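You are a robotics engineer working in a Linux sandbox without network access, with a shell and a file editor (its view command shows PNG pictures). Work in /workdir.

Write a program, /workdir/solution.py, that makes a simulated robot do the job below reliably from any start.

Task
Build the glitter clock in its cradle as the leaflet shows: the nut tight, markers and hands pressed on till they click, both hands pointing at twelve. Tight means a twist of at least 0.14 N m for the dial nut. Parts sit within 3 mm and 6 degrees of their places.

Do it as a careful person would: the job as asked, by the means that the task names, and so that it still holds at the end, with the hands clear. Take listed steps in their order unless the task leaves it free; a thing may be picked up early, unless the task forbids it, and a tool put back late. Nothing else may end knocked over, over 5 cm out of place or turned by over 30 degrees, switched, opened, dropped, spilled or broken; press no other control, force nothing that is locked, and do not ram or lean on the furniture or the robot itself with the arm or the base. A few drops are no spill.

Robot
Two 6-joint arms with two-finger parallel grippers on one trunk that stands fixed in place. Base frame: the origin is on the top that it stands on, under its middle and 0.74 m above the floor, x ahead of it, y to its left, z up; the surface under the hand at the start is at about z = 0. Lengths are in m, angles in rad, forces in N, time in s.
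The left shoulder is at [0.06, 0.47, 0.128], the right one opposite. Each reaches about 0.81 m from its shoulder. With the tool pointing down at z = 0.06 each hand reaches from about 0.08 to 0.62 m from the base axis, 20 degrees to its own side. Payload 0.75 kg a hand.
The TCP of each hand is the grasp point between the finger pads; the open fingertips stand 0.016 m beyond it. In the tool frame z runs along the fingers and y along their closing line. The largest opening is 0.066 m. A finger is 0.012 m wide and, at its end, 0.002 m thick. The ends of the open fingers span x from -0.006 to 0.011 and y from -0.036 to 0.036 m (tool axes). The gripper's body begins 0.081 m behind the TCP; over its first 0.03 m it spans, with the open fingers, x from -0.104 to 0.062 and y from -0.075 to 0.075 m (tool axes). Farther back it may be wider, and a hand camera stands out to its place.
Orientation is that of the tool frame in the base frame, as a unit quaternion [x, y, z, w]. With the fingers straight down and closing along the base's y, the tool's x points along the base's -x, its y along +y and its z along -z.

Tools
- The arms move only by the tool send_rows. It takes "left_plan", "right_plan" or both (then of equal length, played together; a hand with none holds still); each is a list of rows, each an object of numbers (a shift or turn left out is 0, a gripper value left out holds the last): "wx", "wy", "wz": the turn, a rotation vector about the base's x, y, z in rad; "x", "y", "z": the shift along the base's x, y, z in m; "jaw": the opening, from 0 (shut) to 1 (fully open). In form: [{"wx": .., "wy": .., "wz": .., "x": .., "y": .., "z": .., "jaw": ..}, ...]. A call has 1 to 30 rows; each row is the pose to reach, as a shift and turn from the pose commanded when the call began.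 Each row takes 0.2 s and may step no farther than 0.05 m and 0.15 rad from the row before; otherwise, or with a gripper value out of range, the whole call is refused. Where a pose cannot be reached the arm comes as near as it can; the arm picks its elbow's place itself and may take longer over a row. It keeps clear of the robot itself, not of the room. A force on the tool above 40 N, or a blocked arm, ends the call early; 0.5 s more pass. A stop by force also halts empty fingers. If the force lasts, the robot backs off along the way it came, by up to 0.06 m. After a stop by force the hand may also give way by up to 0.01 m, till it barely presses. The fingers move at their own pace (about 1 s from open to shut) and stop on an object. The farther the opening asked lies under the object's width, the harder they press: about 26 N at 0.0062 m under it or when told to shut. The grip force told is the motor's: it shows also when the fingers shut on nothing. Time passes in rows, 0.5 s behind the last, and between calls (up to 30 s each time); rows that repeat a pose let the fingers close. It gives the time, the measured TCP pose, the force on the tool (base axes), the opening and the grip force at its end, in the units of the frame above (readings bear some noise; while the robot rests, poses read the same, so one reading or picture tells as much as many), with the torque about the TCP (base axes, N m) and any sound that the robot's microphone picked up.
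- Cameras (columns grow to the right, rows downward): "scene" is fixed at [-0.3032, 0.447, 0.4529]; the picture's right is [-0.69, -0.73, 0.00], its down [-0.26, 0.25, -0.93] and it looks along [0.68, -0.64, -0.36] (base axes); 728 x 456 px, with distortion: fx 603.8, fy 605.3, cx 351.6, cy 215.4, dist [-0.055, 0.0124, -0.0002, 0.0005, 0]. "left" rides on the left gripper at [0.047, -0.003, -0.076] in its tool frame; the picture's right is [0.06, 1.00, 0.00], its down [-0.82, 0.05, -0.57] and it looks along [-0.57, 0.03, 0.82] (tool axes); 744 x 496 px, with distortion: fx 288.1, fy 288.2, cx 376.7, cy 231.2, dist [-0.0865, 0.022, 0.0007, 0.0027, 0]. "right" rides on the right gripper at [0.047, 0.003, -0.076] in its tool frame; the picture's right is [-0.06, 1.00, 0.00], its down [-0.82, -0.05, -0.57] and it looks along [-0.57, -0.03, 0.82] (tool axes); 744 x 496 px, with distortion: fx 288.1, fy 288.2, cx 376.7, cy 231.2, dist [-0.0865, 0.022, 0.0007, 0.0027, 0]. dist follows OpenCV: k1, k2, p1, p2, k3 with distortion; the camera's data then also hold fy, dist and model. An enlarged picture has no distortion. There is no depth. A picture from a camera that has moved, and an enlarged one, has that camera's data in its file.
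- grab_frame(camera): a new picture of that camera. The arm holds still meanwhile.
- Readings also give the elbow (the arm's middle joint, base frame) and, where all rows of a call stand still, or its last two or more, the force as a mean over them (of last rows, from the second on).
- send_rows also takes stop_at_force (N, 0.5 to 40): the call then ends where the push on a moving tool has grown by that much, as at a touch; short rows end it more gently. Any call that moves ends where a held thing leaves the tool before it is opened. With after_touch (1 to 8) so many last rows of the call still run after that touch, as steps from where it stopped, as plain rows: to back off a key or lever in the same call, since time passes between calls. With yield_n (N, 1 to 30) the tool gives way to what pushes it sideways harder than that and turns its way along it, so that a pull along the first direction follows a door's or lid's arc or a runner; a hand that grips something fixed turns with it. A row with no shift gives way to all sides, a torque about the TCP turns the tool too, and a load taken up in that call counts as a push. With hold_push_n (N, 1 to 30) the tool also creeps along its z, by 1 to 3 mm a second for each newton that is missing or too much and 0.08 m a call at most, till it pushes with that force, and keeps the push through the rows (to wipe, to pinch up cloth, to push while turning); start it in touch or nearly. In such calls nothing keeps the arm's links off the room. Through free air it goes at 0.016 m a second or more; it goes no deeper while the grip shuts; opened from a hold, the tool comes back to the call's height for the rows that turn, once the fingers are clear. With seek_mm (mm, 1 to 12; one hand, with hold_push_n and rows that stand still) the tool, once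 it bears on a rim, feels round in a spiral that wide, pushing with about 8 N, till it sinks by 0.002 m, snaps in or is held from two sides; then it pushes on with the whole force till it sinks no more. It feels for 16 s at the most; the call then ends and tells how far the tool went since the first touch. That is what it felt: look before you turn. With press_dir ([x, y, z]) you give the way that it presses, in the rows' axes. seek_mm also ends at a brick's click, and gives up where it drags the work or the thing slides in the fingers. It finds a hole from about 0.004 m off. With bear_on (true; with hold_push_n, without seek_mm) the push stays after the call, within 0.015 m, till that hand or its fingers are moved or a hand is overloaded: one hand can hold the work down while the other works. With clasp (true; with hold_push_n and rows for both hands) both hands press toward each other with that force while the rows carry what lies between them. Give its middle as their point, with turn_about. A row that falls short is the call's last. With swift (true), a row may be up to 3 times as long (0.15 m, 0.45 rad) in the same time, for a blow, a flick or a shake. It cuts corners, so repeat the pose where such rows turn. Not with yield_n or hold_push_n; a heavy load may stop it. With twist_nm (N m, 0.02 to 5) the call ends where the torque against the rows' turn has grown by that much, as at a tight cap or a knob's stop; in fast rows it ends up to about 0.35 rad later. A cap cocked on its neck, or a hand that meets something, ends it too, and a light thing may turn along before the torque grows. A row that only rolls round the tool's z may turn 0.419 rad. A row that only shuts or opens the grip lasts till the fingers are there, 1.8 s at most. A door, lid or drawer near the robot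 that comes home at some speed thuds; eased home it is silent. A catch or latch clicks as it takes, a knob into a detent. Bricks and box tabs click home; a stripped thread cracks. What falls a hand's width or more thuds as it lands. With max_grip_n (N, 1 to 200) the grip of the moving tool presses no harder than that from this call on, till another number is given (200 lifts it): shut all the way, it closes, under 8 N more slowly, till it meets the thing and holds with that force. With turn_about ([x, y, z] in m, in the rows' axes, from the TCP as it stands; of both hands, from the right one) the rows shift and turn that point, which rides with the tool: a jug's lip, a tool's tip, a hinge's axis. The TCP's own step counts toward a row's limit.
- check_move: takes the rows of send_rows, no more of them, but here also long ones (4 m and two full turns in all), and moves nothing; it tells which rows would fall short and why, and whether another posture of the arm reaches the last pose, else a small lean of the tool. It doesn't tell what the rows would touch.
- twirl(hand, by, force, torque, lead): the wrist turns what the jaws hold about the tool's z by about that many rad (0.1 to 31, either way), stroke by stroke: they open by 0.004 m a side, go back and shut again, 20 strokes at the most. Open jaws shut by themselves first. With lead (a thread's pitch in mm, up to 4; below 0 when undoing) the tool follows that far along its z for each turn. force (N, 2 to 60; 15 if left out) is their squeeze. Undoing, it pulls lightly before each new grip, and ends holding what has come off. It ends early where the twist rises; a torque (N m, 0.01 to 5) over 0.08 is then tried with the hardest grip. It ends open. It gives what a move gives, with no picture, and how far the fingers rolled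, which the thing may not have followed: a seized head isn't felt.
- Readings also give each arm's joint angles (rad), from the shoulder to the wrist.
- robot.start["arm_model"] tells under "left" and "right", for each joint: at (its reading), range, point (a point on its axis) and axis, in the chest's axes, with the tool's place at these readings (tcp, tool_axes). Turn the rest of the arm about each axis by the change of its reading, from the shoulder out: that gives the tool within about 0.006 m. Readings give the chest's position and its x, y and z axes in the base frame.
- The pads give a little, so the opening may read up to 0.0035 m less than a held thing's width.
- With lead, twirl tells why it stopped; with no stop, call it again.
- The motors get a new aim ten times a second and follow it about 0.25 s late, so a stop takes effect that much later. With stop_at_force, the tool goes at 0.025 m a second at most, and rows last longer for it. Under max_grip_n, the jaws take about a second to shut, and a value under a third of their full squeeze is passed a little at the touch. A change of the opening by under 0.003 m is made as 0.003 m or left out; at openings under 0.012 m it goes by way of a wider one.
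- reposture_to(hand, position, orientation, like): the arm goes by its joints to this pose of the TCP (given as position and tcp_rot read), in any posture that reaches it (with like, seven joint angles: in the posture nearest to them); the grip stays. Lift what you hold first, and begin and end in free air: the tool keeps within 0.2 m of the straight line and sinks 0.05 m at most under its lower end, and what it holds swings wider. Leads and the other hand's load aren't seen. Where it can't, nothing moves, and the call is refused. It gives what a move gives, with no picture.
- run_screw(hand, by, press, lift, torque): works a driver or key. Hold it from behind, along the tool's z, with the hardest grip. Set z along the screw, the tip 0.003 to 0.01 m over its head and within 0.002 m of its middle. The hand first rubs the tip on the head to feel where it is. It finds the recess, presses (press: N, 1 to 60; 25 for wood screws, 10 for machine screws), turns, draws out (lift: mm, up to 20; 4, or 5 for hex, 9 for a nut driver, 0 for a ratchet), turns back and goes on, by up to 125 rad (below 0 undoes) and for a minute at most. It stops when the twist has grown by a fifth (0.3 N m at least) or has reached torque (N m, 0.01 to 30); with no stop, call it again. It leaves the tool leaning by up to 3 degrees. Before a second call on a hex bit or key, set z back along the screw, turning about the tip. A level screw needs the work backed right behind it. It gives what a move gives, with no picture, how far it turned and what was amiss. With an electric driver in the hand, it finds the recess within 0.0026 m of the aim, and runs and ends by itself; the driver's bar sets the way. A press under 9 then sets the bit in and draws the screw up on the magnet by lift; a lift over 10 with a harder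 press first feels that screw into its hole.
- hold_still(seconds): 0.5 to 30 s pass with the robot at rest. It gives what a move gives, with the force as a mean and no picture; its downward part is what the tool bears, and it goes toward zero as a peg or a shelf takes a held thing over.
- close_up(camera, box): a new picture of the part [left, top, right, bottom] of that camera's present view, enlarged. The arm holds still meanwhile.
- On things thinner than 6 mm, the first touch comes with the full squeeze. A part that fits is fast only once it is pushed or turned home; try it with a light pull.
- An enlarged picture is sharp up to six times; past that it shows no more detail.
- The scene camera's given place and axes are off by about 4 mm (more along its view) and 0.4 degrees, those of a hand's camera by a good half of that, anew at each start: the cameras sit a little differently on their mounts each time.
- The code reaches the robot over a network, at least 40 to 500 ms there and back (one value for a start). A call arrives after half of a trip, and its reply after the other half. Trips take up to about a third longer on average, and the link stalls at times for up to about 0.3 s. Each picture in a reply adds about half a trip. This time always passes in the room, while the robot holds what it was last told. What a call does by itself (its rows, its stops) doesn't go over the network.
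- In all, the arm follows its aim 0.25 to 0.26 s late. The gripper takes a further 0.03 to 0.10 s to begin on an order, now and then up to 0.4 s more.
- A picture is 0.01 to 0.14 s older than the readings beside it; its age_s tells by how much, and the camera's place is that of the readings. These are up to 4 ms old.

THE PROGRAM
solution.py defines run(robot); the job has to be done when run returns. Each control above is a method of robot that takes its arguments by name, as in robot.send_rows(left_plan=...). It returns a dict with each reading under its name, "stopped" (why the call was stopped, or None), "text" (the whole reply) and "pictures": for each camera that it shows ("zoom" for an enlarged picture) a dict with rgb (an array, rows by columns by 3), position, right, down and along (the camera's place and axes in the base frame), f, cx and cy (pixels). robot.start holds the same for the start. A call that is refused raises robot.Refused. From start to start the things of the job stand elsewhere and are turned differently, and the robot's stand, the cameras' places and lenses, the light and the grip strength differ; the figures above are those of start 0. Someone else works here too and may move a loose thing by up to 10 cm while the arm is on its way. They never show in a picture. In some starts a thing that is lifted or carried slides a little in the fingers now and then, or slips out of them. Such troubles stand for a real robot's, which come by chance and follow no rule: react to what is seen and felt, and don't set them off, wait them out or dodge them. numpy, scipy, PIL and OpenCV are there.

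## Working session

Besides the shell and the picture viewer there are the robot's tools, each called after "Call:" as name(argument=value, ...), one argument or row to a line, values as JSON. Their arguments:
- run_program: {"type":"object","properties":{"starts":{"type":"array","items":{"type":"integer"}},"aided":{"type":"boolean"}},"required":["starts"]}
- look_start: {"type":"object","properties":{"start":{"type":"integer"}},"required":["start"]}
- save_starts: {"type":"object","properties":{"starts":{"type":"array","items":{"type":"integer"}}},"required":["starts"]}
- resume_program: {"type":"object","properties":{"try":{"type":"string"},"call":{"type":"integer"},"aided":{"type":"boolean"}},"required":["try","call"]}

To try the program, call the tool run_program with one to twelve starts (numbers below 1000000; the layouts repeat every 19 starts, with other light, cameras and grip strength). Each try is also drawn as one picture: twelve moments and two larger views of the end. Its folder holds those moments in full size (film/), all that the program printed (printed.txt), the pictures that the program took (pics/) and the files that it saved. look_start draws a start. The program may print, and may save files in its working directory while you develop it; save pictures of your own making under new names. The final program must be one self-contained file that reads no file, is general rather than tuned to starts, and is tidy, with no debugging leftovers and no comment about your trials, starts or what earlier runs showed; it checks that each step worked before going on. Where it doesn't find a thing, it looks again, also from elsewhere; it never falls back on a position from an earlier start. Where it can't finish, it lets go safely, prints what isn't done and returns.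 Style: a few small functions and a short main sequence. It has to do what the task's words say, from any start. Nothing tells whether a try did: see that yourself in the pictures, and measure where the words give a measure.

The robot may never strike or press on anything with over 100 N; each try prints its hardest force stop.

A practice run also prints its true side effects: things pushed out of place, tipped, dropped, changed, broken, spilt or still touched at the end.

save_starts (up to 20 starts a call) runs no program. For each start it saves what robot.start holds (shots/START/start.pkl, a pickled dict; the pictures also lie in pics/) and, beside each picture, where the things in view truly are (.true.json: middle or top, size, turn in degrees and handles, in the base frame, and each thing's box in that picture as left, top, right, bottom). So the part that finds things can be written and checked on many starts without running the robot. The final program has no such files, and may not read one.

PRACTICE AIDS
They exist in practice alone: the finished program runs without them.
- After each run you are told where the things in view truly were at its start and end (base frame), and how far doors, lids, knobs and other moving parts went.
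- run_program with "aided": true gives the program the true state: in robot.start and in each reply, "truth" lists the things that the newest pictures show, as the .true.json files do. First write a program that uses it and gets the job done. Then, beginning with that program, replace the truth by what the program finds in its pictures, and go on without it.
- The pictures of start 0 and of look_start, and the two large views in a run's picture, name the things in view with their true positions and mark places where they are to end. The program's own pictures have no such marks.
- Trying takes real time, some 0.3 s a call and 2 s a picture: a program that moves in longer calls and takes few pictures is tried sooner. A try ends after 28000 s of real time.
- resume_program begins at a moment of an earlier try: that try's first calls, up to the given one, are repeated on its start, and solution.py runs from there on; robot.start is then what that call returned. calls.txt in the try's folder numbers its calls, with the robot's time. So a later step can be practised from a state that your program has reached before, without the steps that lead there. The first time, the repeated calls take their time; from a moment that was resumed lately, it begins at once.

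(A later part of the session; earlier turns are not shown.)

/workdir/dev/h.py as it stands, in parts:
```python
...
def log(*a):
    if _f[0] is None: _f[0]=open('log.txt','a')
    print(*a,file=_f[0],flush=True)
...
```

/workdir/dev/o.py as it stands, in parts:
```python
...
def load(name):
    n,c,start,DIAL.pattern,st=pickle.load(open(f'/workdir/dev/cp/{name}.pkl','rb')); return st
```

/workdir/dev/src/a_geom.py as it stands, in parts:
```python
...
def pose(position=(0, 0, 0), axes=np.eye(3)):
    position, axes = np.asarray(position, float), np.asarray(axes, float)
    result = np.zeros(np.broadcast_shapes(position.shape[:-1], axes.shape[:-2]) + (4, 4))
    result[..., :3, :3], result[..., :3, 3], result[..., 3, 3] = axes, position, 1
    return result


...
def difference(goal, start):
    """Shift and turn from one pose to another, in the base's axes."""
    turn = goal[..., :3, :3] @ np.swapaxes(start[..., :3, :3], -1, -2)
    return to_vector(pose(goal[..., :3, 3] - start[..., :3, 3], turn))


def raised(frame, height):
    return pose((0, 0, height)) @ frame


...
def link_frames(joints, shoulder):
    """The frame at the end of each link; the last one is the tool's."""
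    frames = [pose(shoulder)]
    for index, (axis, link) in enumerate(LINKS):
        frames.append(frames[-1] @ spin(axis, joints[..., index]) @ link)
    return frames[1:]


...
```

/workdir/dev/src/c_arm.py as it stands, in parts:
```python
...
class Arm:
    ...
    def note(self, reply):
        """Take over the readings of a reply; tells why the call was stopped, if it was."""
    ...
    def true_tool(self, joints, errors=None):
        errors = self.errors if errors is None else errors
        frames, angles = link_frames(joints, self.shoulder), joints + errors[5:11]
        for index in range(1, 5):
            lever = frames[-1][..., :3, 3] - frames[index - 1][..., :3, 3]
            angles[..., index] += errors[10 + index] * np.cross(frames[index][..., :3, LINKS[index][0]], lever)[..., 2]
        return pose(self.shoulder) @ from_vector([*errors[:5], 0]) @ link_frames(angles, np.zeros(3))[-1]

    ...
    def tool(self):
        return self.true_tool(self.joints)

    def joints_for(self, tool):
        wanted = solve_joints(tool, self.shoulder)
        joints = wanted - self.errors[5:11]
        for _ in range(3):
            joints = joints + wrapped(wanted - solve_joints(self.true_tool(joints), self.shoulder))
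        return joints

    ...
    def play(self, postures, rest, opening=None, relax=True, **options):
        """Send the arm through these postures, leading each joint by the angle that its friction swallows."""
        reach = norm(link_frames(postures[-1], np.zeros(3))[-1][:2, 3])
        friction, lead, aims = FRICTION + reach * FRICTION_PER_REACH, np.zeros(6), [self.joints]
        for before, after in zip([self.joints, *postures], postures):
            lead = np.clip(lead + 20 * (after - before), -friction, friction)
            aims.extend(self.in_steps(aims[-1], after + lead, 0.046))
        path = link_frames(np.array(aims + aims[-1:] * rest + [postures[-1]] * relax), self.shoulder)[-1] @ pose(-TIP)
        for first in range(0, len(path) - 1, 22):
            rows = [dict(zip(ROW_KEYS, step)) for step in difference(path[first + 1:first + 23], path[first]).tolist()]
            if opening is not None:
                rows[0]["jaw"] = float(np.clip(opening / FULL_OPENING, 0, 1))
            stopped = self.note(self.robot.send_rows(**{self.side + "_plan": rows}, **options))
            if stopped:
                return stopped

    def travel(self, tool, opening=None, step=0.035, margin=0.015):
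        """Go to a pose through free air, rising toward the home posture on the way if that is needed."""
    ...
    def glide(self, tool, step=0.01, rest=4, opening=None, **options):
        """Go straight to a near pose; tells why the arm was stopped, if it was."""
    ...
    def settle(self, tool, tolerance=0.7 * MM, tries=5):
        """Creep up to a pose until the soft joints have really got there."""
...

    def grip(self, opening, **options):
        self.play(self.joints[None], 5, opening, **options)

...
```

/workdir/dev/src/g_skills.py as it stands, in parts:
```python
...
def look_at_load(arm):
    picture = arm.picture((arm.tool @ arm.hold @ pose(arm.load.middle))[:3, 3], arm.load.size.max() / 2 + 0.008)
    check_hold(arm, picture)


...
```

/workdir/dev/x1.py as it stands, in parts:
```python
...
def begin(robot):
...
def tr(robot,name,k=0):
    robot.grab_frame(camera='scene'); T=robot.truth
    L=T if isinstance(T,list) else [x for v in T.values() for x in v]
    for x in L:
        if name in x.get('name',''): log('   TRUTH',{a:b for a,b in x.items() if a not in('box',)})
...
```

View /tmp/m1.png

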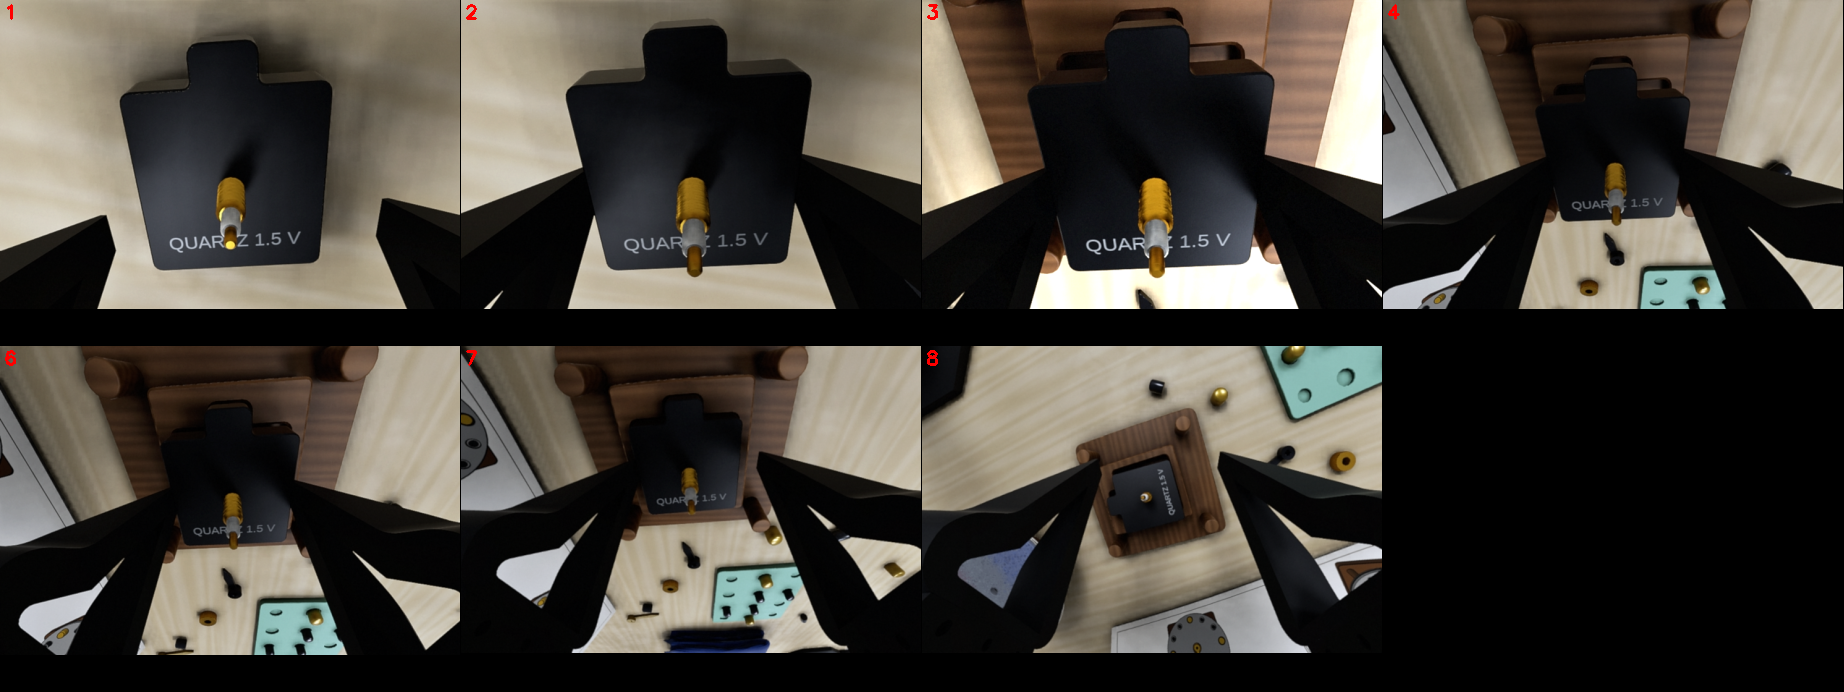

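```bash
cd /workdir/dev; python3 - <<'E'
p='src/c_arm.py'; s=open(p).read()
s=s.replace('''            stopped = self.note(self.robot.send_rows(**{self.side + "_plan": rows}, **options))
            if stopped:
                return stopped
''','''            stopped = self.note(self.robot.send_rows(**{self.side + "_plan": rows}, **options))
            if stopped:
                return stopped
        log_move(self, aims[0], postures, lead)  # DEV
''')
s=s.replace('''    def grip(self, opening, **options):''','''    def press(self, force, rows=8, **options):
        """Push along the fingers with a force."""
        return self.note(self.robot.send_rows(**{self.side + "_plan": [{"z": 0.0}] * rows}, hold_push_n=force, **options))

    def grip(self, opening, **options):''')
open(p,'w').write(s)
p='h.py'; s=open(p).read()
s+='''
def log_move(arm,start,postures,lead):
    with open('moves.pkl','ab') as f: pickle.dump(dict(side=arm.side,start=start,postures=postures,lead=lead,end=arm.joints,load=arm.load and arm.load.name,n=arm.robot.n),f)
builtins.log_move=log_move
'''
open(p,'w').write(s)
p='x1.py'; s=open(p).read()
a=s.index('def tr(')
s=s[:a]+'''def tr(robot,*names,cam='right'):
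    robot.grab_frame(camera=cam)
    for x in robot.truth:
        if any(n in x.get('name','') for n in names): log('   TRUTH',x['name'],x['centre'],x['yaw'],x['tilt'],x['foot_top_z'])
def st_(arm,goal,tag=''):
    log('  ',tag,'off',np.round(difference(arm.tool@arm.hold,goal)*1e3,1),'F',arm.reply.get(arm.side+'_mean force',arm.force),'T',arm.reply[arm.side+'_torque'],'w',arm.width,'t',arm.robot.t)
def txt(arm): log('    |',' | '.join(l for l in arm.reply['text'].split('\\n') if not l.startswith(('left','right ','right_','elbow','chest','t:','position','tcp','ft_','torque','width','grip','joint','mean'))))
'''
open(p,'w').write(s)
E
cat > ../solution.py <<'E'
import sys; sys.path.insert(0,'/workdir/dev')
from x1 import *
def run(robot):
    robot,name,st=begin(robot); globals().update(st)
    goal=cradle.pose@pose((0,0,.0295))
    for off in((0,0),(2,0),(0,-2),(-2,2)):
        R.settle(pose((off[0]*MM,off[1]*MM,.008))@goal@inv(R.hold),.5*MM,8); st_(R,goal,off)
        R.press(10,seek_mm=4); st_(R,goal,'seek'); txt(R); tr(robot,'movement','cradle')
        R.glide(raised(R.tool,.012),step=.004); look_at_load(R)
    log(R.reply['text'])
E
```

```text
(no output)
```

Call:
resume_program(
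  try="021_start0",
  call=85,
  aided=true,
)

```text
start 0: the program ran to its end; ended at 267 s after 32 calls; force stops 0; side effects: ck movement is still touched; picture: runs/022_start0/film.png
truly, at the start (base frame, m): clock cradle middle [0.404, -0.241, 0.021], turned -178.0 degrees; clock movement middle [0.113, -0.256, 0.024], turned -76.0 degrees; glitter clock dial middle [0.408, -0.453, 0.05], turned -84.0 degrees; dial nut middle [0.437, -0.04, 0.005], turned -122.0 degrees; small hour marker middle [0.192, 0.111, 0.007], turned 105.0 degrees; small hour marker middle [0.308, 0.034, 0.012], turned -90.0 degrees; large hour marker middle [0.308, 0.079, 0.012], turned -90.0 degrees; small hour marker middle [0.353, 0.034, 0.012], turned -90.0 degrees; small hour marker middle [0.263, -0.011, 0.012], turned -90.0 degrees; large hour marker middle [0.308, -0.056, 0.012], turned -90.0 degrees; small hour marker middle [0.236, -0.134, 0.007], turned 20.0 degrees; small hour marker middle [0.308, -0.011, 0.012], turned -90.0 degrees; large hour marker middle [0.317, -0.142, 0.008], turned 90.0 degrees; small hour marker middle [0.482, 0.025, 0.007], turned -17.0 degrees; small hour marker middle [0.278, -0.198, 0.007], turned -131.0 degrees; large hour marker middle [0.113, -0.051, 0.008], turned 40.0 degrees
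truly, at the end (base frame, m): clock cradle middle [0.396, -0.24, 0.021], turned -176.0 degrees; clock movement middle [0.396, -0.244, 0.064], turned -176.0 degrees; glitter clock dial middle [0.408, -0.453, 0.05], turned -84.0 degrees; dial nut middle [0.437, -0.04, 0.005], turned -122.0 degrees; small hour marker middle [0.192, 0.111, 0.007], turned 105.0 degrees; small hour marker middle [0.308, 0.034, 0.012], turned -90.0 degrees; large hour marker middle [0.308, 0.079, 0.012], turned -90.0 degrees; small hour marker middle [0.353, 0.034, 0.012], turned -90.0 degrees; small hour marker middle [0.263, -0.011, 0.012], turned -90.0 degrees; large hour marker middle [0.308, -0.056, 0.012], turned -90.0 degrees; small hour marker middle [0.236, -0.134, 0.007], turned 20.0 degrees; small hour marker middle [0.308, -0.011, 0.012], turned -90.0 degrees; large hour marker middle [0.317, -0.142, 0.008], turned 90.0 degrees; small hour marker middle [0.482, 0.025, 0.007], turned -17.0 degrees; small hour marker middle [0.278, -0.198, 0.007], turned -131.0 degrees; large hour marker middle [0.113, -0.051, 0.008], turned 40.0 degrees
```

```bash
cd /workdir/runs; grep -v "^  pic\|adjust\|  view\|^gold\|^black" 022_start0/log.txt | cut -c1-420 | head -90; tail -5 021_start0/calls.txt | cut -c1-150
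```

```text
RESTORED /workdir/dev/cp/021_start0_over.npy 0.0003000000000000502
   settle [-0.9 -0.3 -2.6 -3.2 -3.1 -2. ]
   settle [-0.6  0.9  0.7 -0.3  5.3 -4.6]
   settle [ 0.5 -0.7 -0.6  1.  -4.7  3.8]
   settle [-1.6  0.2  0.5 -3.1  5.3  3.8]
   settle [ 0.4  0.  -0.9  1.  -4.6 -1.9]
   (0, 0) off [-0.4 -0.   8.9 -1.   4.6  1.9] F [2.8 1.3 0.4] T [-0.09, 0.15, 0.0] w 0.0549 t 175.9
  [90 send_rows] stopped in row 8 (right hand): it sank and bears again, or is held from two sides; the commanded pose is now the measured one []
   seek off [ -0.8   1.5  -2.2  12.8 -23.8  -1.3] F [1.64, 0.88, 9.82] T [-0.11, -0.07, -0.02] w 0.0549 t 185.9
    | the right tool went since the first touch: [-0.0038, -0.0002, -0.0074] | stopped in row 8 (right hand): it sank and bears again, or is held from two sides; the commanded pose is now the measured one
   TRUTH clock cradle [0.404, -0.241, 0.021] -178.0 0 [0.0, 0.042]
   TRUTH clock movement [0.403, -0.245, 0.054] -178.0 1 [0.029, 0.079]
   hold [ -0.1  -0.   -0.5   4.4 -27.6  -1.5] 0.33 0.0549
   settle [  3.6  -0.8   1.1 -36.4  20.   -0.8]
   settle [ 0.6 -0.1 -0.7  0.  -0.2 -0.7]
   settle [-0.8 -0.4  0.3 -1.3  4.1 -0.7]
   settle [ 0.3 -0.2 -0.4 -2.8 -3.   2.2]
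   (2, 0) off [ 1.6  0.2  8.4  2.8  3.  -2.2] F [-0.3 -0.1 -1.2] T [-0.01, 0.14, -0.01] w 0.0549 t 195.4
  [97 send_rows] stopped in row 8 (right hand): it sank and bears again, or is held from two sides; the commanded pose is now the measured one []
   seek off [ -1.7   2.5  -2.8   9.7 -15.3   6.2] F [0.7, -0.78, 10.25] T [0.2, 0.14, -0.01] w 0.0549 t 210.0
    | the right tool went since the first touch: [-0.0071, 0.0005, -0.0075] | stopped in row 8 (right hand): it sank and bears again, or is held from two sides; the commanded pose is now the measured one
   TRUTH clock cradle [0.402, -0.24, 0.021] -178.0 0 [0.0, 0.042]
   TRUTH clock movement [0.402, -0.244, 0.054] -177.0 1 [0.029, 0.078]
   hold [ -0.4  -0.1  -0.4   4.1 -27.    7.3] 0.35 0.0549
   settle [  2.8  -4.5   2.5 -31.3  15.7   0.7]
   settle [ 0.4  0.4 -3.  -1.7 -0.1 -3.4]
   settle [ 0.8 -0.6  1.  -0.3 -1.3  8.1]
   settle [-0.9 -0.2 -0.8 -0.3  1.4 -0.5]
   settle [-1.   0.1  0.4  1.2  2.7 -3.4]
   settle [ 0.   0.5  0.3 -0.3 -1.4 -0.4]
   settle [-0.7 -0.  -0.  -3.1  1.3 -3.3]
   settle [ 0.2 -0.2 -0.1 -3.1 -1.4  1. ]
   (0, -2) off [-0.3 -1.7  8.1  3.1  1.4 -1. ] F [ 1.1  0.5 -1.6] T [-0.02, -0.09, 0.07] w 0.0549 t 227.2
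  [108 send_rows] stopped in row 8 (right hand): it sank and bears again, or is held from two sides; the commanded pose is now the measured one []
   seek off [ -3.1   1.1  -2.3  12.9 -22.7  -5. ] F [0.15, 0.54, 10.04] T [0.19, -0.23, 0.05] w 0.0549 t 241.0
    | the right tool went since the first touch: [-0.0058, 0.001, -0.0064] | stopped in row 8 (right hand): it sank and bears again, or is held from two sides; the commanded pose is now the measured one
   TRUTH clock cradle [0.401, -0.242, 0.021] -177.0 0 [0.0, 0.042]
   TRUTH clock movement [0.401, -0.246, 0.055] -177.0 4 [0.029, 0.082]
   hold [-0.4  0.   0.2 -5.8  4.   3.5] 0.37 0.0549
   settle [ 1.5  1.2  2.3 -5.9 11.5 10.1]
   settle [ 1.2  0.8 -1.   1.1 -1.5  0.3]
   settle [ 0.2  0.1  0.1 -0.3  0.   3.2]
   (-2, 2) off [-2.2  1.9  7.9  0.3 -0.  -3.2] F [-2.1 -0.4 -2.3] T [0.08, -0.14, 0.01] w 0.0549 t 248.5
  [114 send_rows] stopped in row 8 (right hand): it sank and bears again, or is held from two sides; the commanded pose is now the measured one []
   seek off [ -7.4   4.   -2.3  14.2 -25.1  14. ] F [1.18, 0.93, 10.2] T [-0.03, 0.39, -0.01] w 0.0549 t 263.9
    | the right tool went since the first touch: [-0.0099, -0.0009, -0.006] | stopped in row 8 (right hand): it sank and bears again, or is held from two sides; the commanded pose is now the measured one
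   TRUTH clock cradle [0.397, -0.24, 0.021] -177.0 0 [0.0, 0.042]
   TRUTH clock movement [0.397, -0.244, 0.056] -176.0 2 [0.031, 0.082]
   hold [ -0.4  -0.   -0.3   2.7 -26.1   2.8] 0.28 0.0549
t: 266.9
left_position: [0.3203, 0.4485, 0.264]
left_tcp_rot: [0.041, 0.999, -0.012, -0.001]
left_ft_force: [0.6, 0.8, 0.2]
left_torque: [-0.02, 0.0, -0.02]
left_width: 0.0661
left_grip_force: 0.0
left_joint angles: [0.065, -0.316, 0.0, 1.778, 0.024, 1.682, -0.016]
left_elbow: [0.0239, 0.472, 0.432]
right_position: [0.3962, -0.2394, 0.0608]
right_tcp_rot: [0.711, -0.703, 0.026, 0.01]
right_ft_force: [3.6, 2.7, -1.4]
right_torque: [-0.08, 0.24, -0.04]
right_width: 0.0549
right_grip_force: 26.0
right_joint angles: [0.628, 0.291, 0.0, 1.758, -0.061, 1.105, -0.927]
right_elbow: [0.176, -0.386, 0.398]
right joints allow a turn about the tool's z of: [3.84, -2.094]
chest position: [0.0001, -0.0, 0.1279]
chest axes: [[1.0, 0.0, 0.0], [0.0, 1.0, 0.0], [0.0, 0.0, 1.0]]
92 184.2 s send_rows
93 187.1 s send_rows
94 187.3 s grab_frame
95 192.3 s send_rows
96 192.6 s grab_frame
```

```bash
cd /workdir/dev; cat > mv.py <<'E'
from o import *
f=open(sorted(glob.glob(f'/workdir/runs/{sys.argv[1]}*'))[0]+'/moves.pkl','rb'); M=[]
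while True:
    try: M.append(pickle.load(f))
    except EOFError: break
np.set_printoptions(precision=1,formatter={'float':lambda v:f'{v:6.1f}'})
for m in M: print(m['n'],'want',(m['postures'][-1]-m['start'])*1e3,'got',(m['end']-m['start'])*1e3,'lead',m['lead'][:5]*1e3)
E
python3 mv.py 022
```

```text
86 want [   2.8    0.5    9.0   -4.9  -10.3    6.8] got [   1.5   -1.4   14.4   -7.9  -18.5    2.3] lead [   1.5    9.9    7.3   -2.5   -3.5]
87 want [   1.2    1.9   -5.4    3.0    8.2    4.5] got [   2.3    3.8  -10.7    5.0   15.9    8.5] lead [   1.5   16.4   -7.3    2.5    3.5]
88 want [  -1.1   -1.9    5.3   -2.0   -7.8   -4.0] got [  -3.4   -1.4    6.3   -2.3  -15.4   -2.3] lead [  -1.5  -16.4    7.3   -2.5   -3.5]
89 want [   2.3   -0.5   -1.0    0.4    7.7   -1.7] got [   1.8    0.1   -5.3    2.3   15.8   -4.9] lead [   1.5  -10.2   -7.3    2.5    3.5]
92 want [   0.0  -17.8  -17.4    0.1   35.3   -0.2] got [  -0.9  -10.4  -16.5    0.8   35.1   -1.6] lead [   0.0  -16.4   -7.3    1.6    3.5]
94 want [   3.4   29.4  -49.2  -20.8   57.0   12.6] got [   4.4   27.3  -48.5  -20.7   58.5   12.8] lead [   1.5   16.5   -7.3   -2.5    3.5]
95 want [  -1.0    2.1   -0.8   -0.1   -1.5   -0.2] got [  -0.6    2.6   -0.3   -1.5   -6.5    0.2] lead [  -1.5   16.5   -7.3   -2.5   -3.5]
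96 want [  -0.4   -0.4   -0.4    1.3    5.0   -0.4] got [  -1.7   -1.0   -1.1    5.8    7.0   -1.5] lead [  -1.5   -8.9   -7.3    2.5    3.5]
99 want [   0.0  -17.6  -17.3    0.5   34.9   -1.0] got [   2.3  -11.3  -12.3   -2.8   29.3    2.8] lead [   0.0  -16.4   -7.3    2.5    3.5]
101 want [  -4.1   15.6  -32.4  -17.8   47.6    1.4] got [  -4.9    9.0  -33.3  -16.2   54.1   -3.8] lead [  -1.5   16.4   -7.3   -2.5    3.5]
102 want [   0.8    6.6    0.9   -1.6   -6.5    5.1] got [   2.4    8.0    2.4   -0.2   -8.0   14.3] lead [   1.5   16.4    7.3   -2.5   -3.5]
103 want [  -1.6   -1.4   -1.5   -1.4    1.6   -9.1] got [  -2.1   -0.9   -5.3   -2.0    3.6  -10.0] lead [  -1.5  -16.4   -7.3   -2.5    3.5]
104 want [   0.5   -0.5    3.9    0.6   -2.0    0.9] got [   0.2    1.2    2.6   -2.3   -4.2   -1.4] lead [   1.5  -10.6    7.3    2.5   -3.5]
105 want [   0.3   -1.8    1.3    2.9    2.2    2.3] got [  -1.2   -1.6    2.1    4.0    2.1   -0.0] lead [   1.5  -16.4    7.3    2.5    3.5]
106 want [   1.4   -0.1   -0.9   -1.1    0.0    2.3] got [  -0.3   -0.3   -0.8    0.6   -2.9   -3.3] lead [   1.5   -2.5   -7.3   -2.5    0.7]
107 want [   1.7    0.2   -0.1   -1.7    3.0    5.7] got [   0.8   -0.6    0.5    2.0    2.4    4.1] lead [   1.5    3.6   -1.5   -2.5    3.5]
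110 want [   0.0  -17.6  -17.3    0.9   34.9   -1.9] got [  -1.5   -9.4  -15.7    2.0   31.2   -2.4] lead [   0.0  -16.3   -7.3    2.5    3.5]
112 want [  -0.4   10.3  -24.5    2.3   26.5  -12.7] got [  -0.2    5.8  -21.1    2.3   29.4  -12.2] lead [  -1.5   16.4   -7.3    2.5    3.5]
113 want [  -0.2    4.4   -3.4    0.0   -2.9   -0.5] got [  -0.4    3.9   -2.0    0.3   -3.8    2.4] lead [  -1.5   16.4   -7.3    0.7   -3.5]
116 want [   0.0  -17.9  -17.3    0.9   35.1   -2.0] got [   1.2  -12.9   -9.8   -2.1   26.4    2.3] lead [   0.0  -16.2   -7.3    2.5    3.5]
```

```bash
cd /workdir/dev; cat > ../solution.py <<'E'
import sys; sys.path.insert(0,'/workdir/dev')
from x1 import *
def send(arm,aims):
    path=link_frames(np.array([arm.joints,*aims]),arm.shoulder)[-1]@pose(-TIP)
    arm.note(arm.robot.send_rows(right_plan=[dict(zip(ROW_KEYS,s)) for s in difference(path[1:],path[0]).tolist()]))
def fine(arm,tool,scale,nl,nm,nr):
    q0=arm.joints; q=arm.joints_for(tool); d=q-q0
    reach=norm(link_frames(q,np.zeros(3))[-1][:2,3]); f=(FRICTION+reach*FRICTION_PER_REACH)*scale
    lead=np.clip(20*d,-f,f)
    aims=[q0+lead*k/nl for k in range(1,nl+1)]+[q0+lead+d*k/nm for k in range(1,nm+1)]+[q+lead]*3+[q+lead*(1-k/nr) for k in range(1,nr+1)]
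    send(arm,aims); return np.r_[d,arm.joints-q,difference(arm.tool,tool)[:3]]
def run(robot):
    robot,name,st=begin(robot); globals().update(st); rng=np.random.default_rng(0); out={}
    T0=raised(R.tool,.03); R.glide(T0); R.glide(T0)
    for nm,args in(('A',(1,0,1,1)),('B',(1,2,4,1)),('C',(np.array([.6,1,.7,.5,.5,.5]),2,4,1)),('D',(1,4,6,3))):
        rows=[]
        for i in range(14):
            rows.append(fine(R,pose(rng.normal(size=3)*MM*.8)@T0,*args))
        out[nm]=np.array(rows); log(nm,'joint rms',np.sqrt((out[nm][:,6:12]**2).mean(0))*1e3,'bias',(out[nm][:,6:12]*np.sign(out[nm][:,:6])).mean(0)*1e3,'tip',np.sqrt((out[nm][:,12:]**2).mean(0))*1e3)
        rows=[]
        for i in range(2):
            R.glide(raised(T0,.03)); fine(R,raised(T0,.02),*args)
            for h in(.016,.012,.008,.004,0): rows.append(fine(R,raised(T0,h),*args))
        rows=np.array(rows); log(nm,' down rms',np.sqrt((rows[:,6:12]**2).mean(0))*1e3,'tip',np.sqrt((rows[:,12:]**2).mean(0))*1e3); out[nm+'d']=rows
    pickle.dump(out,open('out.pkl','wb'))
E
```

```text
(no output)
```

Call:
resume_program(
  try="021_start0",
  call=85,
)

```text
start 0: the program ran to its end; ended at 491 s after 114 calls; force stops 0; side effects: ck movement is still touched; picture: runs/023_start0/film.png
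truly, at the start (base frame, m): clock cradle middle [0.404, -0.241, 0.021], turned -178.0 degrees; clock movement middle [0.113, -0.256, 0.024], turned -76.0 degrees; glitter clock dial middle [0.408, -0.453, 0.05], turned -84.0 degrees; dial nut middle [0.437, -0.04, 0.005], turned -122.0 degrees; small hour marker middle [0.192, 0.111, 0.007], turned 105.0 degrees; small hour marker middle [0.308, 0.034, 0.012], turned -90.0 degrees; large hour marker middle [0.308, 0.079, 0.012], turned -90.0 degrees; small hour marker middle [0.353, 0.034, 0.012], turned -90.0 degrees; small hour marker middle [0.263, -0.011, 0.012], turned -90.0 degrees; large hour marker middle [0.308, -0.056, 0.012], turned -90.0 degrees; small hour marker middle [0.236, -0.134, 0.007], turned 20.0 degrees; small hour marker middle [0.308, -0.011, 0.012], turned -90.0 degrees; large hour marker middle [0.317, -0.142, 0.008], turned 90.0 degrees; small hour marker middle [0.482, 0.025, 0.007], turned -17.0 degrees; small hour marker middle [0.278, -0.198, 0.007], turned -131.0 degrees; large hour marker middle [0.113, -0.051, 0.008], turned 40.0 degrees
truly, at the end (base frame, m): clock cradle middle [0.404, -0.241, 0.021], turned -178.0 degrees; clock movement middle [0.405, -0.245, 0.094], turned -178.0 degrees; glitter clock dial middle [0.408, -0.453, 0.05], turned -84.0 degrees; dial nut middle [0.437, -0.04, 0.005], turned -122.0 degrees; small hour marker middle [0.192, 0.111, 0.007], turned 105.0 degrees; small hour marker middle [0.308, 0.034, 0.012], turned -90.0 degrees; large hour marker middle [0.308, 0.079, 0.012], turned -90.0 degrees; small hour marker middle [0.353, 0.034, 0.012], turned -90.0 degrees; small hour marker middle [0.263, -0.011, 0.012], turned -90.0 degrees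; large hour marker middle [0.308, -0.056, 0.012], turned -90.0 degrees; small hour marker middle [0.236, -0.134, 0.007], turned 20.0 degrees; small hour marker middle [0.308, -0.011, 0.012], turned -90.0 degrees; large hour marker middle [0.317, -0.142, 0.008], turned 90.0 degrees; small hour marker middle [0.482, 0.025, 0.007], turned -17.0 degrees; small hour marker middle [0.278, -0.198, 0.007], turned -131.0 degrees; large hour marker middle [0.113, -0.051, 0.008], turned 40.0 degrees
```

```bash
cd /workdir/runs; cat 023_start0/log.txt | cut -c1-220 | head -20
```

```text
RESTORED /workdir/dev/cp/021_start0_over.npy 0.0003000000000000502
A joint rms [1.6243 2.4764 3.4641 3.3847 3.5808 2.4504] bias [ 0.557  -1.223  -0.6939  2.3186  1.4725  0.0221] tip [1.0402 0.8325 0.7501]
A  down rms [1.6165 2.0254 1.692  2.3692 3.8057 1.4573] tip [0.8924 0.7225 0.8578]
B joint rms [0.8627 2.8725 3.6713 1.3774 3.7874 2.3793] bias [-0.2007 -1.4283  0.4706  0.1263  0.4551 -0.0799] tip [0.6771 0.5458 1.132 ]
B  down rms [1.8589 2.8431 4.0902 1.035  3.8922 1.4651] tip [1.1294 0.7175 0.9884]
C joint rms [1.793  1.6891 2.8283 3.2455 2.2349 2.7527] bias [-1.1954 -0.409   0.23    1.4374  0.7948 -1.4247] tip [0.9941 0.7296 0.707 ]
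C  down rms [1.163  2.2704 4.088  2.0701 2.5697 2.3952] tip [0.7555 0.7224 0.7083]
D joint rms [1.318  1.4441 3.3391 3.088  4.4356 3.2468] bias [ 0.0712 -0.9515  2.8026  1.0291  2.1077  0.1368] tip [0.9178 1.1414 1.0524]
D  down rms [1.9716 2.7375 1.4621 2.5051 2.1698 2.3061] tip [0.6742 0.5849 1.0437]
```

```bash
cd /workdir/dev; python3 - <<'E'
import pickle,numpy as np
o=pickle.load(open('../runs/023_start0/out.pkl','rb'))
np.set_printoptions(linewidth=200,formatter={'float':lambda v:f'{v:5.1f}'})
for k in ('B','Bd','D'):
    print(k)
    for r in o[k]*1e3: print('want',r[:6],'got',r[:6]+r[6:12],'tip',r[12:])
E
```

```text
B
want [  0.5   4.5  -9.7  -0.3   5.2   1.2] got [  0.2   0.2  -1.3  -0.4   3.1   3.2] tip [ -1.6  -1.2  -0.6]
want [  3.1   0.3  -7.2   0.1   4.9   0.9] got [  2.8  -0.6  -8.8  -1.2   5.1   0.4] tip [  0.6  -0.0   0.8]
want [ -2.2   6.5  -2.2   1.4  -1.9  -2.0] got [ -1.2   9.0  -5.9   1.3   1.2  -1.6] tip [  0.1   0.5  -0.0]
want [  0.1 -10.8  15.1   0.1  -6.3   0.7] got [  0.1  -6.8  15.7  -1.7 -11.3  -0.6] tip [  0.8   0.1  -1.9]
want [  0.7  -3.5  -0.8   1.8   4.7   2.1] got [  0.5  -0.3  -4.9   4.2   6.0   8.9] tip [  0.5   0.8  -0.2]
want [ -4.5  -0.2   2.8  -2.4  -3.0 -11.5] got [ -4.3  -0.6   1.3  -2.6   0.9 -11.9] tip [ -0.3  -0.2   0.6]
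want [  1.1  -4.1   1.4   0.2   0.8   1.7] got [  2.7  -5.7   8.5  -1.7  -5.1   1.9] tip [ -0.9  -0.3  -1.3]
want [  0.9   5.4  -7.0   1.8   2.0   2.3] got [ -0.1   2.2 -10.8   2.1   9.0   0.6] tip [  0.1  -0.3   2.4]
want [  0.3   8.0  -5.9  -0.3  -2.1   1.1] got [ -0.4   5.4  -3.0   0.4  -4.4  -0.6] tip [ -0.2  -0.3   0.3]
want [  2.7  -7.0  11.2  -0.7  -2.2   3.6] got [  1.7  -2.1  10.6  -0.4  -6.5   0.5] tip [  1.0   0.2  -1.9]
want [ -3.4  -0.3  -9.6  -0.3   9.8  -1.3] got [ -2.6  -1.4 -10.4  -2.1  11.4  -0.5] tip [ -0.0  -0.0   0.7]
want [  1.5  -2.9   9.4   1.8  -6.1   1.6] got [  0.8  -4.0  11.2   4.6  -8.4  -0.8] tip [ -0.2   0.2  -0.1]
want [  3.5   8.2 -10.3  -2.8   3.7   5.2] got [  3.5   4.0  -8.4  -2.5   6.0   7.1] tip [ -0.8  -0.5   1.2]
want [ -3.0   0.7   7.0  -0.3  -7.7  -5.1] got [ -4.7   1.2   5.4  -0.9  -2.7  -4.4] tip [ -0.1  -1.0   0.2]
Bd
want [  1.3   4.1  12.0   0.8 -11.8  -0.7] got [  5.2  -0.5  21.0   1.2 -16.2   2.0] tip [ -2.3   0.5  -0.7]
want [ -3.9   8.6  -0.9  -0.4  -7.7  -2.8] got [ -6.1   8.9  -5.3  -0.9   0.3  -3.0] tip [  0.2  -1.1   1.1]
want [  2.2   3.9  12.3   0.5 -20.1   0.1] got [  2.8   4.3  10.6   0.8 -18.8  -0.2] tip [  0.0   0.4   0.3]
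want [ -0.6   3.9   9.4  -0.3 -13.3   0.3] got [ -2.5  -0.2  14.1  -1.3 -18.2   0.8] tip [  0.3  -1.0   0.4]
want [  1.9   8.6   2.8   1.0  -7.1  -0.6] got [  3.9   9.5   2.6   3.4  -7.5  -1.5] tip [ -0.6   1.2  -0.3]
want [ -2.0   6.5   5.4   1.2  -9.6   0.1] got [ -1.3   0.8   9.0   1.2  -5.5   2.6] tip [ -1.7  -0.7   1.3]
want [ -0.7   9.7   4.5  -0.0 -16.2  -2.6] got [ -2.9  11.4   3.3   1.2 -20.6  -1.8] tip [  1.4   0.1  -0.4]
want [  2.2   2.4   9.1  -1.2  -7.7  -0.8] got [  3.3   4.5  12.2  -2.1  -6.8  -3.1] tip [ -1.1  -0.5  -1.7]
want [ -1.0   2.3   4.7   0.9 -12.9   2.3] got [ -0.8   2.5   2.2   1.2 -10.7   1.7] tip [  0.1   0.3   0.6]
want [ -0.3   4.2  10.0  -0.3 -14.2   0.5] got [ -0.4   2.8   6.5   0.8 -13.2   0.7] tip [  0.7   0.7   1.6]
D
want [  1.0  -1.5   4.8   1.8  -2.9   2.5] got [  2.0  -1.6   9.4   7.1 -10.6   0.9] tip [ -0.7   1.3  -1.3]
want [ -3.5  -1.7  -4.5  -5.3   9.3  -1.0] got [ -5.2  -0.4  -8.3  -8.4  17.3   0.5] tip [  0.3  -1.4   0.5]
want [  4.0   5.1  -4.8   3.0  -5.8   0.8] got [  3.7   6.0  -7.5   1.7  -6.3   3.1] tip [  1.0   0.2   0.4]
want [ -0.2  -0.5  -1.3   1.4   4.1  -2.9] got [  0.9   0.1  -3.4   2.5   1.7   0.1] tip [  0.6   1.2   0.4]
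want [  2.2  -7.1  14.1  -1.2  -3.1   0.4] got [  1.3  -4.5  18.8  -2.1  -4.5  -3.6] tip [ -0.8  -1.2  -2.4]
want [ -3.4   1.9 -11.6   0.9   3.8  -0.3] got [ -3.6   1.4 -14.6   0.8   9.3   1.7] tip [ -0.1  -0.2   1.1]
want [ -0.8   1.3   8.3   0.1 -11.6  -3.1] got [ -0.3   0.1  12.3  -2.5 -10.9  -2.2] tip [ -1.0  -1.1  -0.6]
want [ -0.7  -3.0  -6.3   2.7   5.7  -1.1] got [ -1.0  -1.9 -12.2   9.2   1.6  -4.3] tip [  1.6   2.5   1.2]
want [  1.9   1.5   7.6  -6.6  -0.0   4.8] got [  1.2  -0.3  10.9  -7.1   2.4   3.7] tip [ -1.0  -1.2  -0.2]
want [  0.8   1.8  -1.5   0.6  -4.3   1.2] got [  3.1   2.3  -2.4  -4.6  -8.9   3.3] tip [  1.1   0.6   0.1]
want [ -3.3   0.8  -1.9   5.2   6.1  -3.1] got [ -3.0   0.3  -1.5   6.7  10.6  -4.0] tip [ -1.1  -0.2   0.1]
want [  3.5  -5.0   5.3  -1.6  -4.6   4.7] got [  0.8  -2.7   8.7  -1.3 -10.2   1.3] tip [  0.6  -0.9  -1.9]
want [ -0.5  -1.4 -10.7  -0.3  12.1   0.2] got [ -0.5  -1.2 -10.7  -2.8  15.4   8.9] tip [ -0.4  -0.9  -0.1]
want [  0.0   4.3   2.7   2.6 -10.6  -8.7] got [  2.2   1.5   3.8   5.0  -8.5 -10.8] tip [ -1.3   0.8   0.9]
```

```bash
cd /workdir/dev; python3 - <<'E'
import pickle,numpy as np,cv2
o=pickle.load(open('../runs/023_start0/out.pkl','rb'))
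im=np.full((4*200,5*330,3),255,np.uint8)
F=np.array([1.5,16.3,7.3,2.5,3.5,1])
for r,k in enumerate('ABCD'):
    d=o[k][:,:6]*1e3; got=d+o[k][:,6:12]*1e3
    f=F*(np.array([.6,1,.7,.5,.5,.5]) if k=='C' else 1); lead=np.clip(20*d,-f,f)
    cmd=np.cumsum(d,0); pos=np.cumsum(got,0); c=cmd+lead-pos
    for j in range(5):
        ok=np.abs(got[:,j])>1.2; up=ok&(d[:,j]>0); dn=ok&(d[:,j]<0)
        print(k,j,'up',np.round(np.sort(c[up,j]),1),'down',np.round(np.sort(c[dn,j]),1),'pos',np.round(np.sort(pos[:,j]),1) if j in(0,2) else '')
E
```

```text
A 0 up [1.7 2.1 2.6 4.  4.1] down [-1.3 -0.7  0.1  1.4  1.4  2.1] pos [-5.  -4.7 -4.1 -3.3 -2.9 -1.3 -0.9 -0.8 -0.7 -0.1  0.3  0.4  0.6  1.4]
A 1 up [25.9 28. ] down [-14.4  -9.4] pos 
A 2 up [-2.2  2.5  4.6  4.9  5.9  6.5] down [-16.7 -13.5 -13.1 -12.6 -11.4  -9.7] pos [-5.2 -2.  -1.5 -1.   0.2  1.4  1.5  1.8  3.6  3.8  4.2  7.2  9.2  9.8]
A 3 up [-2.4 -1.  -0.4 -0.4 -0.   3.1  3.8] down [-4.6 -3.6 -2.4 -2.3 -1.8 -0. ] pos 
A 4 up [ 1.6  2.1  3.6  4.   5.8 11.9] down [-0.8 -0.7 -0.6  0.   0.3] pos 
B 0 up [-0.6  2.   2.   2.1] down [-2.  -1.8  0.7] pos [-1.8 -1.  -0.5  0.2  0.3  0.4  0.8  0.9  1.9  2.   2.1  2.5  3.   3.7]
B 1 up [16.9 19.  19.5 20.9] down [-18.8 -18.  -17.7 -15.9  -5.6] pos 
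B 2 up [2.  2.2 2.5 3.5 3.5 9.1] down [-15.7 -14.1 -14.  -11.7 -10.4 -10.3  -8.8  -7. ] pos [-16.  -10.1  -9.1  -9.   -6.2  -6.2  -5.1  -3.8  -1.3  -0.8  -0.2   1.4
   2.2   4.6]
B 3 up [3.1 3.3 3.4 4.1 5.1 5.3 5.4] down [-2.3 -1.4  0.9] pos 
B 4 up [1.1 5.5 5.6 6.1 6.1 6.1 8.1] down [-5.9 -3.6  0.4  0.7  1.5] pos 
C 0 up [0.5 1.1 1.9 2.3 2.3 2.9] down [-3.  -2.2 -2.  -1.3] pos [-2.7 -1.  -1.  -0.8 -0.1  0.3  1.   1.2  1.4  1.5  2.5  2.6  2.6  3.2]
C 1 up [15.3 17.1 19.2 19.8] down [-18.8 -17.8 -17.2 -15.8] pos 
C 2 up [-0.9 -0.8  1.5  1.8  2.6  7.6] down [-14.1 -13.4 -13.1  -8.4  -4.4] pos [-2.  -1.7 -1.1 -0.2  1.6  2.8  4.1  4.4  5.   5.2  6.1  8.7 10.5 13. ]
C 3 up [-3.6 -1.4  1.7  2.2  2.5] down [-2.3 -2.2 -1.6  0.3  1.1  1.3] pos 
C 4 up [-0.2  3.5  5.   5.2  6.2] down [-0.5  0.8  0.9  1.   1.   1.1  4. ] pos 
D 0 up [0.5 0.5 0.9 2.4 2.7] down [-2.4 -0.7 -0.4] pos [-3.2 -2.3 -1.3 -1.2 -1.  -1.  -0.7 -0.2  0.5  1.4  1.5  1.9  2.   2.7]
D 1 up [11.4 12.9 13.7 14.2] down [-21.7 -21.6 -21.5 -21.1 -16.2] pos 
D 2 up [2.6 4.1 5.2 5.5 6.5 8.1] down [-9.5 -8.2 -6.  -5.6 -5.4 -5.  -3.3 -3.1] pos [-9.8 -6.4 -5.6 -5.5 -0.4  1.2  1.5  3.1  3.3  5.4  6.8  9.1  9.4 10.2]
D 3 up [-2.8 -2.4  0.4  1.6  1.6  1.7  3.3  4. ] down [-6.9 -4.8 -3.7 -3.6 -1. ] pos 
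D 4 up [2.  3.2 3.3 5.5 5.6 6.1] down [-5.7 -3.5 -3.3 -1.3  0.5  0.7  1.9  4.2] pos 
```

```bash
cd /workdir/dev; cat > ../solution.py <<'E'
import sys; sys.path.insert(0,'/workdir/dev')
from x1 import *
np.set_printoptions(linewidth=200,formatter={'float':lambda v:f'{v:5.1f}'})
def send(arm,aims,q0=None):
    path=link_frames(np.array([arm.joints if q0 is None else q0,*aims]),arm.shoulder)[-1]@pose(-TIP)
    arm.note(arm.robot.send_rows(right_plan=[dict(zip(ROW_KEYS,s)) for s in difference(path[1:],path[0]).tolist()]))
def run(robot):
    robot,name,st=begin(robot); globals().update(st); rng=np.random.default_rng(0)
    T0=raised(R.tool,.03); R.glide(T0); R.glide(T0)
    for j,ds in((1,[-20,20]*3),(0,rng.normal(size=8)*2),(4,rng.normal(size=8)*4),(3,rng.normal(size=6)*4),(2,rng.normal(size=8)*3)):
        for d in ds:
            q=R.joints; T=R.tool; R.play((q+np.eye(6)[j]*d/1e3)[None],3); log(j,f'{d:5.1f}',(R.joints-q)*1e3,'miss',difference(R.tool,R.true_tool(q+np.eye(6)[j]*d/1e3))[:3]*1e3)
    # press on the movement's seat
    goal=cradle.pose@pose((0,0,.0295))
    R.settle(raised(goal,.008)@inv(R.hold),.4*MM,12); R.glide(raised(goal,-.001)@inv(R.hold),step=.003); st_(R,goal,'down'); tr(robot,'movement')
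    q0=R.joints; cur=np.zeros(6)
    for a,b in((20,0),(20,10),(30,20),(40,30),(50,40),(60,50),(60,70),(80,70),(40,30),(0,0)):
        new=np.array([0,a,b,0,0,0])/1e3; send(R,[q0+cur+(new-cur)*k/3 for k in(1,2,3,3,3,3,3,3,3)],q0+cur); cur=new
        fr=link_frames(R.joints,R.shoulder); F=np.array(R.reply['right_mean force']); 
        tq=[np.cross(fr[-1][:3,3]-fr[i-1][:3,3],F)@fr[i][:3,1] for i in(1,2,4)]
        log(a,b,'dq',(R.joints-q0)*1e3,'F',F,'tq',np.round(tq,2).tolist(),'off',difference(R.tool@R.hold,goal)*1e3)
    tr(robot,'movement','cradle')
E
```

```text
(no output)
```

Call:
resume_program(
  try="021_start0",
  call=85,
  aided=true,
)

```text
start 0: the program crashed; ended at 264 s after 50 calls; force stops 1, the hardest at 40 N; side effects: ck movement is still touched; picture: runs/024_start0/film.png
truly, at the start (base frame, m): clock cradle middle [0.404, -0.241, 0.021], turned -178.0 degrees; clock movement middle [0.113, -0.256, 0.024], turned -76.0 degrees; glitter clock dial middle [0.408, -0.453, 0.05], turned -84.0 degrees; dial nut middle [0.437, -0.04, 0.005], turned -122.0 degrees; small hour marker middle [0.192, 0.111, 0.007], turned 105.0 degrees; small hour marker middle [0.308, 0.034, 0.012], turned -90.0 degrees; large hour marker middle [0.308, 0.079, 0.012], turned -90.0 degrees; small hour marker middle [0.353, 0.034, 0.012], turned -90.0 degrees; small hour marker middle [0.263, -0.011, 0.012], turned -90.0 degrees; large hour marker middle [0.308, -0.056, 0.012], turned -90.0 degrees; small hour marker middle [0.236, -0.134, 0.007], turned 20.0 degrees; small hour marker middle [0.308, -0.011, 0.012], turned -90.0 degrees; large hour marker middle [0.317, -0.142, 0.008], turned 90.0 degrees; small hour marker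 middle [0.482, 0.025, 0.007], turned -17.0 degrees; small hour marker middle [0.278, -0.198, 0.007], turned -131.0 degrees; large hour marker middle [0.113, -0.051, 0.008], turned 40.0 degrees
truly, at the end (base frame, m): clock cradle middle [0.403, -0.241, 0.021], turned -178.0 degrees; clock movement middle [0.403, -0.247, 0.053], turned -178.0 degrees; glitter clock dial middle [0.408, -0.453, 0.05], turned -84.0 degrees; dial nut middle [0.437, -0.04, 0.005], turned -122.0 degrees; small hour marker middle [0.192, 0.111, 0.007], turned 105.0 degrees; small hour marker middle [0.308, 0.034, 0.012], turned -90.0 degrees; large hour marker middle [0.308, 0.079, 0.012], turned -90.0 degrees; small hour marker middle [0.353, 0.034, 0.012], turned -90.0 degrees; small hour marker middle [0.263, -0.011, 0.012], turned -90.0 degrees; large hour marker middle [0.308, -0.056, 0.012], turned -90.0 degrees; small hour marker middle [0.236, -0.134, 0.007], turned 20.0 degrees; small hour marker middle [0.308, -0.011, 0.012], turned -90.0 degrees; large hour marker middle [0.317, -0.142, 0.008], turned 90.0 degrees; small hour marker middle [0.482, 0.025, 0.007], turned -17.0 degrees; small hour marker middle [0.278, -0.198, 0.007], turned -131.0 degrees; large hour marker middle [0.113, -0.051, 0.008], turned 40.0 degrees
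Traceback (most recent call last):
  File "solution.py", line 19, in run
    fr=link_frames(R.joints,R.shoulder); F=np.array(R.reply['right_mean force']);
                                                    ~~~~~~~^^^^^^^^^^^^^^^^^^^^
KeyError: 'right_mean force'
```

```bash
cd /workdir/runs; cat 024_start0/log.txt | cut -c1-220 | head -70
```

```text
RESTORED /workdir/dev/cp/021_start0_over.npy 0.0003000000000000502
1 -20.0 [ -2.2 -22.8  -0.4  -0.8  -3.5  -2.0] miss [  1.4  -0.4   1.3]
1  20.0 [  0.1  14.2   2.0  -0.9  -2.1   0.5] miss [  0.1  -0.1   1.9]
1 -20.0 [  0.5 -18.1   0.4   0.8   3.6   0.1] miss [ -1.0  -0.2  -1.0]
1  20.0 [  0.7  21.0  -1.5   0.0   0.9   0.8] miss [  0.0   0.4   0.0]
1 -20.0 [  0.2 -20.5   2.2   2.5  -3.7  -0.7] miss [ -0.2   0.6  -0.4]
1  20.0 [ -0.2  14.4   2.2   1.3  -2.1   0.8] miss [ -0.1   0.2   1.7]
0   0.3 [ -0.1  -0.7   1.4   0.0  -0.7  -0.1] miss [ -0.1  -0.3  -0.1]
0  -0.3 [ -1.0   0.6  -0.9  -0.4   2.3  -0.8] miss [  0.0  -0.4  -0.0]
0   1.3 [ -0.1  -0.4   0.6   0.0  -0.2  -0.1] miss [  0.2  -0.5   0.0]
0   0.2 [  0.1  -0.4   0.2  -0.0   0.2   0.1] miss [ -0.1  -0.1   0.1]
0  -1.1 [ -0.5  -0.1   0.1   0.0  -0.0  -0.5] miss [ -0.1   0.2   0.0]
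0   0.7 [ -0.8   1.4  -2.1   1.7   3.0  -1.3] miss [  0.1  -0.3  -0.0]
0   2.6 [  0.5  -0.0  -0.3   0.0   0.3  -0.9] miss [  0.5  -0.7   0.1]
0   1.9 [  3.3  -0.3   0.1  -0.0   0.2   1.9] miss [ -0.4   0.4   0.1]
4  -2.8 [  1.7   0.4   0.1  -3.4  -5.2   2.8] miss [  0.4   0.3  -0.2]
4  -5.1 [  2.1  -0.6   0.9  -1.3  -4.6   2.6] miss [ -0.6   0.3  -0.0]
4  -2.5 [  0.0   0.1   0.2  -0.0  -0.3   0.0] miss [ -0.4  -0.3  -0.1]
4   0.2 [  0.3  -0.1   0.1   0.0  -0.0  -2.5] miss [ -0.1   0.1   0.0]
4  -9.3 [  2.0  -1.1   1.5  -1.4 -14.9   2.5] miss [  0.3   0.9   0.1]
4  -0.9 [ -0.1   0.1  -0.3   1.7   2.5  -0.7] miss [ -0.7  -0.1  -0.0]
4  -5.0 [  0.4   0.2  -0.7  -0.0   0.5   0.4] miss [ -0.9  -0.4   0.1]
4  -2.9 [ -0.6   0.8  -1.4  -0.5  -7.6  -0.4] miss [  1.4   0.5   0.1]
3  -2.2 [ -0.1   0.3   0.6  -2.5   0.7   0.8] miss [ -0.2  -0.3  -0.3]
3  -1.3 [ -0.9  -0.7   0.3   2.1   0.8  -1.7] miss [ -0.4   0.1   0.2]
3   1.6 [  0.3   0.6  -0.9   2.1   0.7  -0.4] miss [ -0.0   0.3   0.0]
3   4.2 [  0.9  -0.2   0.4  -2.1  -0.5   1.7] miss [  0.5  -0.7   0.0]
3  -0.5 [ -0.9  -0.8   1.2   2.6  -2.0  -1.9] miss [ -0.1   0.2   0.0]
3   5.5 [ -0.7   0.4  -1.3   6.3   2.1   2.7] miss [  0.0  -0.1   0.2]
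2  -2.0 [ -1.0   0.2  -1.9   3.4  -3.8  -2.3] miss [  0.5   0.6  -0.1]
2   1.1 [ -0.3   0.4  -0.1  -1.6   7.5  -1.2] miss [ -0.8  -1.1   0.1]
2   2.7 [  0.3  -1.3   5.1  -0.0  -3.8   0.3] miss [  0.0   0.2  -0.1]
2   0.3 [  1.2   0.6  -0.4  -3.8  -2.9   1.1] miss [  0.8   0.2  -0.0]
2  -2.2 [ -0.9   0.2  -1.2   3.4  -4.5  -2.1] miss [  0.4   0.6  -0.3]
2  -2.8 [  0.9   0.4  -7.7  -0.0   7.3   1.0] miss [ -0.3   0.3   1.2]
2  -1.4 [  1.3   0.9  -1.3  -1.8  -2.0   1.9] miss [  0.2   0.4  -0.4]
2   0.7 [ -0.8  -1.8   6.7   1.3  -0.7  -1.3] miss [ -1.4  -1.0  -1.0]
   settle [ -4.5  -7.9 -36.2 -31.5  28.0  -5.4]
   settle [  1.1   1.4   1.2   5.3  -3.2  -1.8]
   settle [ -0.2  -0.6   0.5  -3.2  -0.4   1.0]
   settle [  0.1  -0.1   0.2   1.1   1.0   1.0]
   down off [ -1.0   0.2   0.6   3.1   0.3  -1.1] F [ -1.9  -0.5  -1.3] T [0.01, 0.06, 0.01] w 0.0549 t 246.4
   TRUTH clock movement [0.404, -0.247, 0.055] -178.0 0 [0.03, 0.079]
20 0 dq [ -1.3   3.5  -0.2  -0.0  -3.3  -4.1] F [ -1.6  -0.8   2.0] tq [-0.65, 0.11, 0.38] off [ -0.3  -0.0  -0.8   3.1   0.3   1.7]
20 10 dq [ -1.3   4.3  -0.3  -0.5  -2.1  -3.9] F [  3.4   2.9   8.2] tq [-3.78, -3.73, -0.93] off [ -0.5  -0.2  -1.1   1.7   1.7   1.7]
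30 20 dq [ -0.3   2.8   2.9  -2.2  -6.0  -2.0] F [  5.3   4.0  15.0] tq [-6.76, -6.29, -1.38] off [ -0.7  -0.2  -1.3   1.7  -1.1   1.7]
40 30 dq [  0.1   2.0   4.0  -2.2  -6.4  -3.0] F [  8.7   6.6  20.0] tq [-9.19, -9.14, -2.3] off [ -1.0  -0.2  -1.3   1.7  -1.1   3.1]
50 40 dq [ -0.6   2.4   9.8  -1.8 -14.6  -3.9] F [ 12.8   9.2  24.1] tq [-11.35, -11.98, -3.35] off [ -1.1  -0.6  -3.0   3.0  -2.6   3.0]
60 50 dq [ -0.2   0.9  14.1  -3.7 -19.7  -2.6] F [ 14.2   9.9  28.6] tq [-13.31, -13.71, -3.69] off [ -1.2  -0.9  -3.5   3.0  -5.4   3.0]
  [135 send_rows] stopped in row 3 (right hand): the force on the tool passed its limit at 40 N (the readings are from after the stop); the commanded pose is now the measured one []
```

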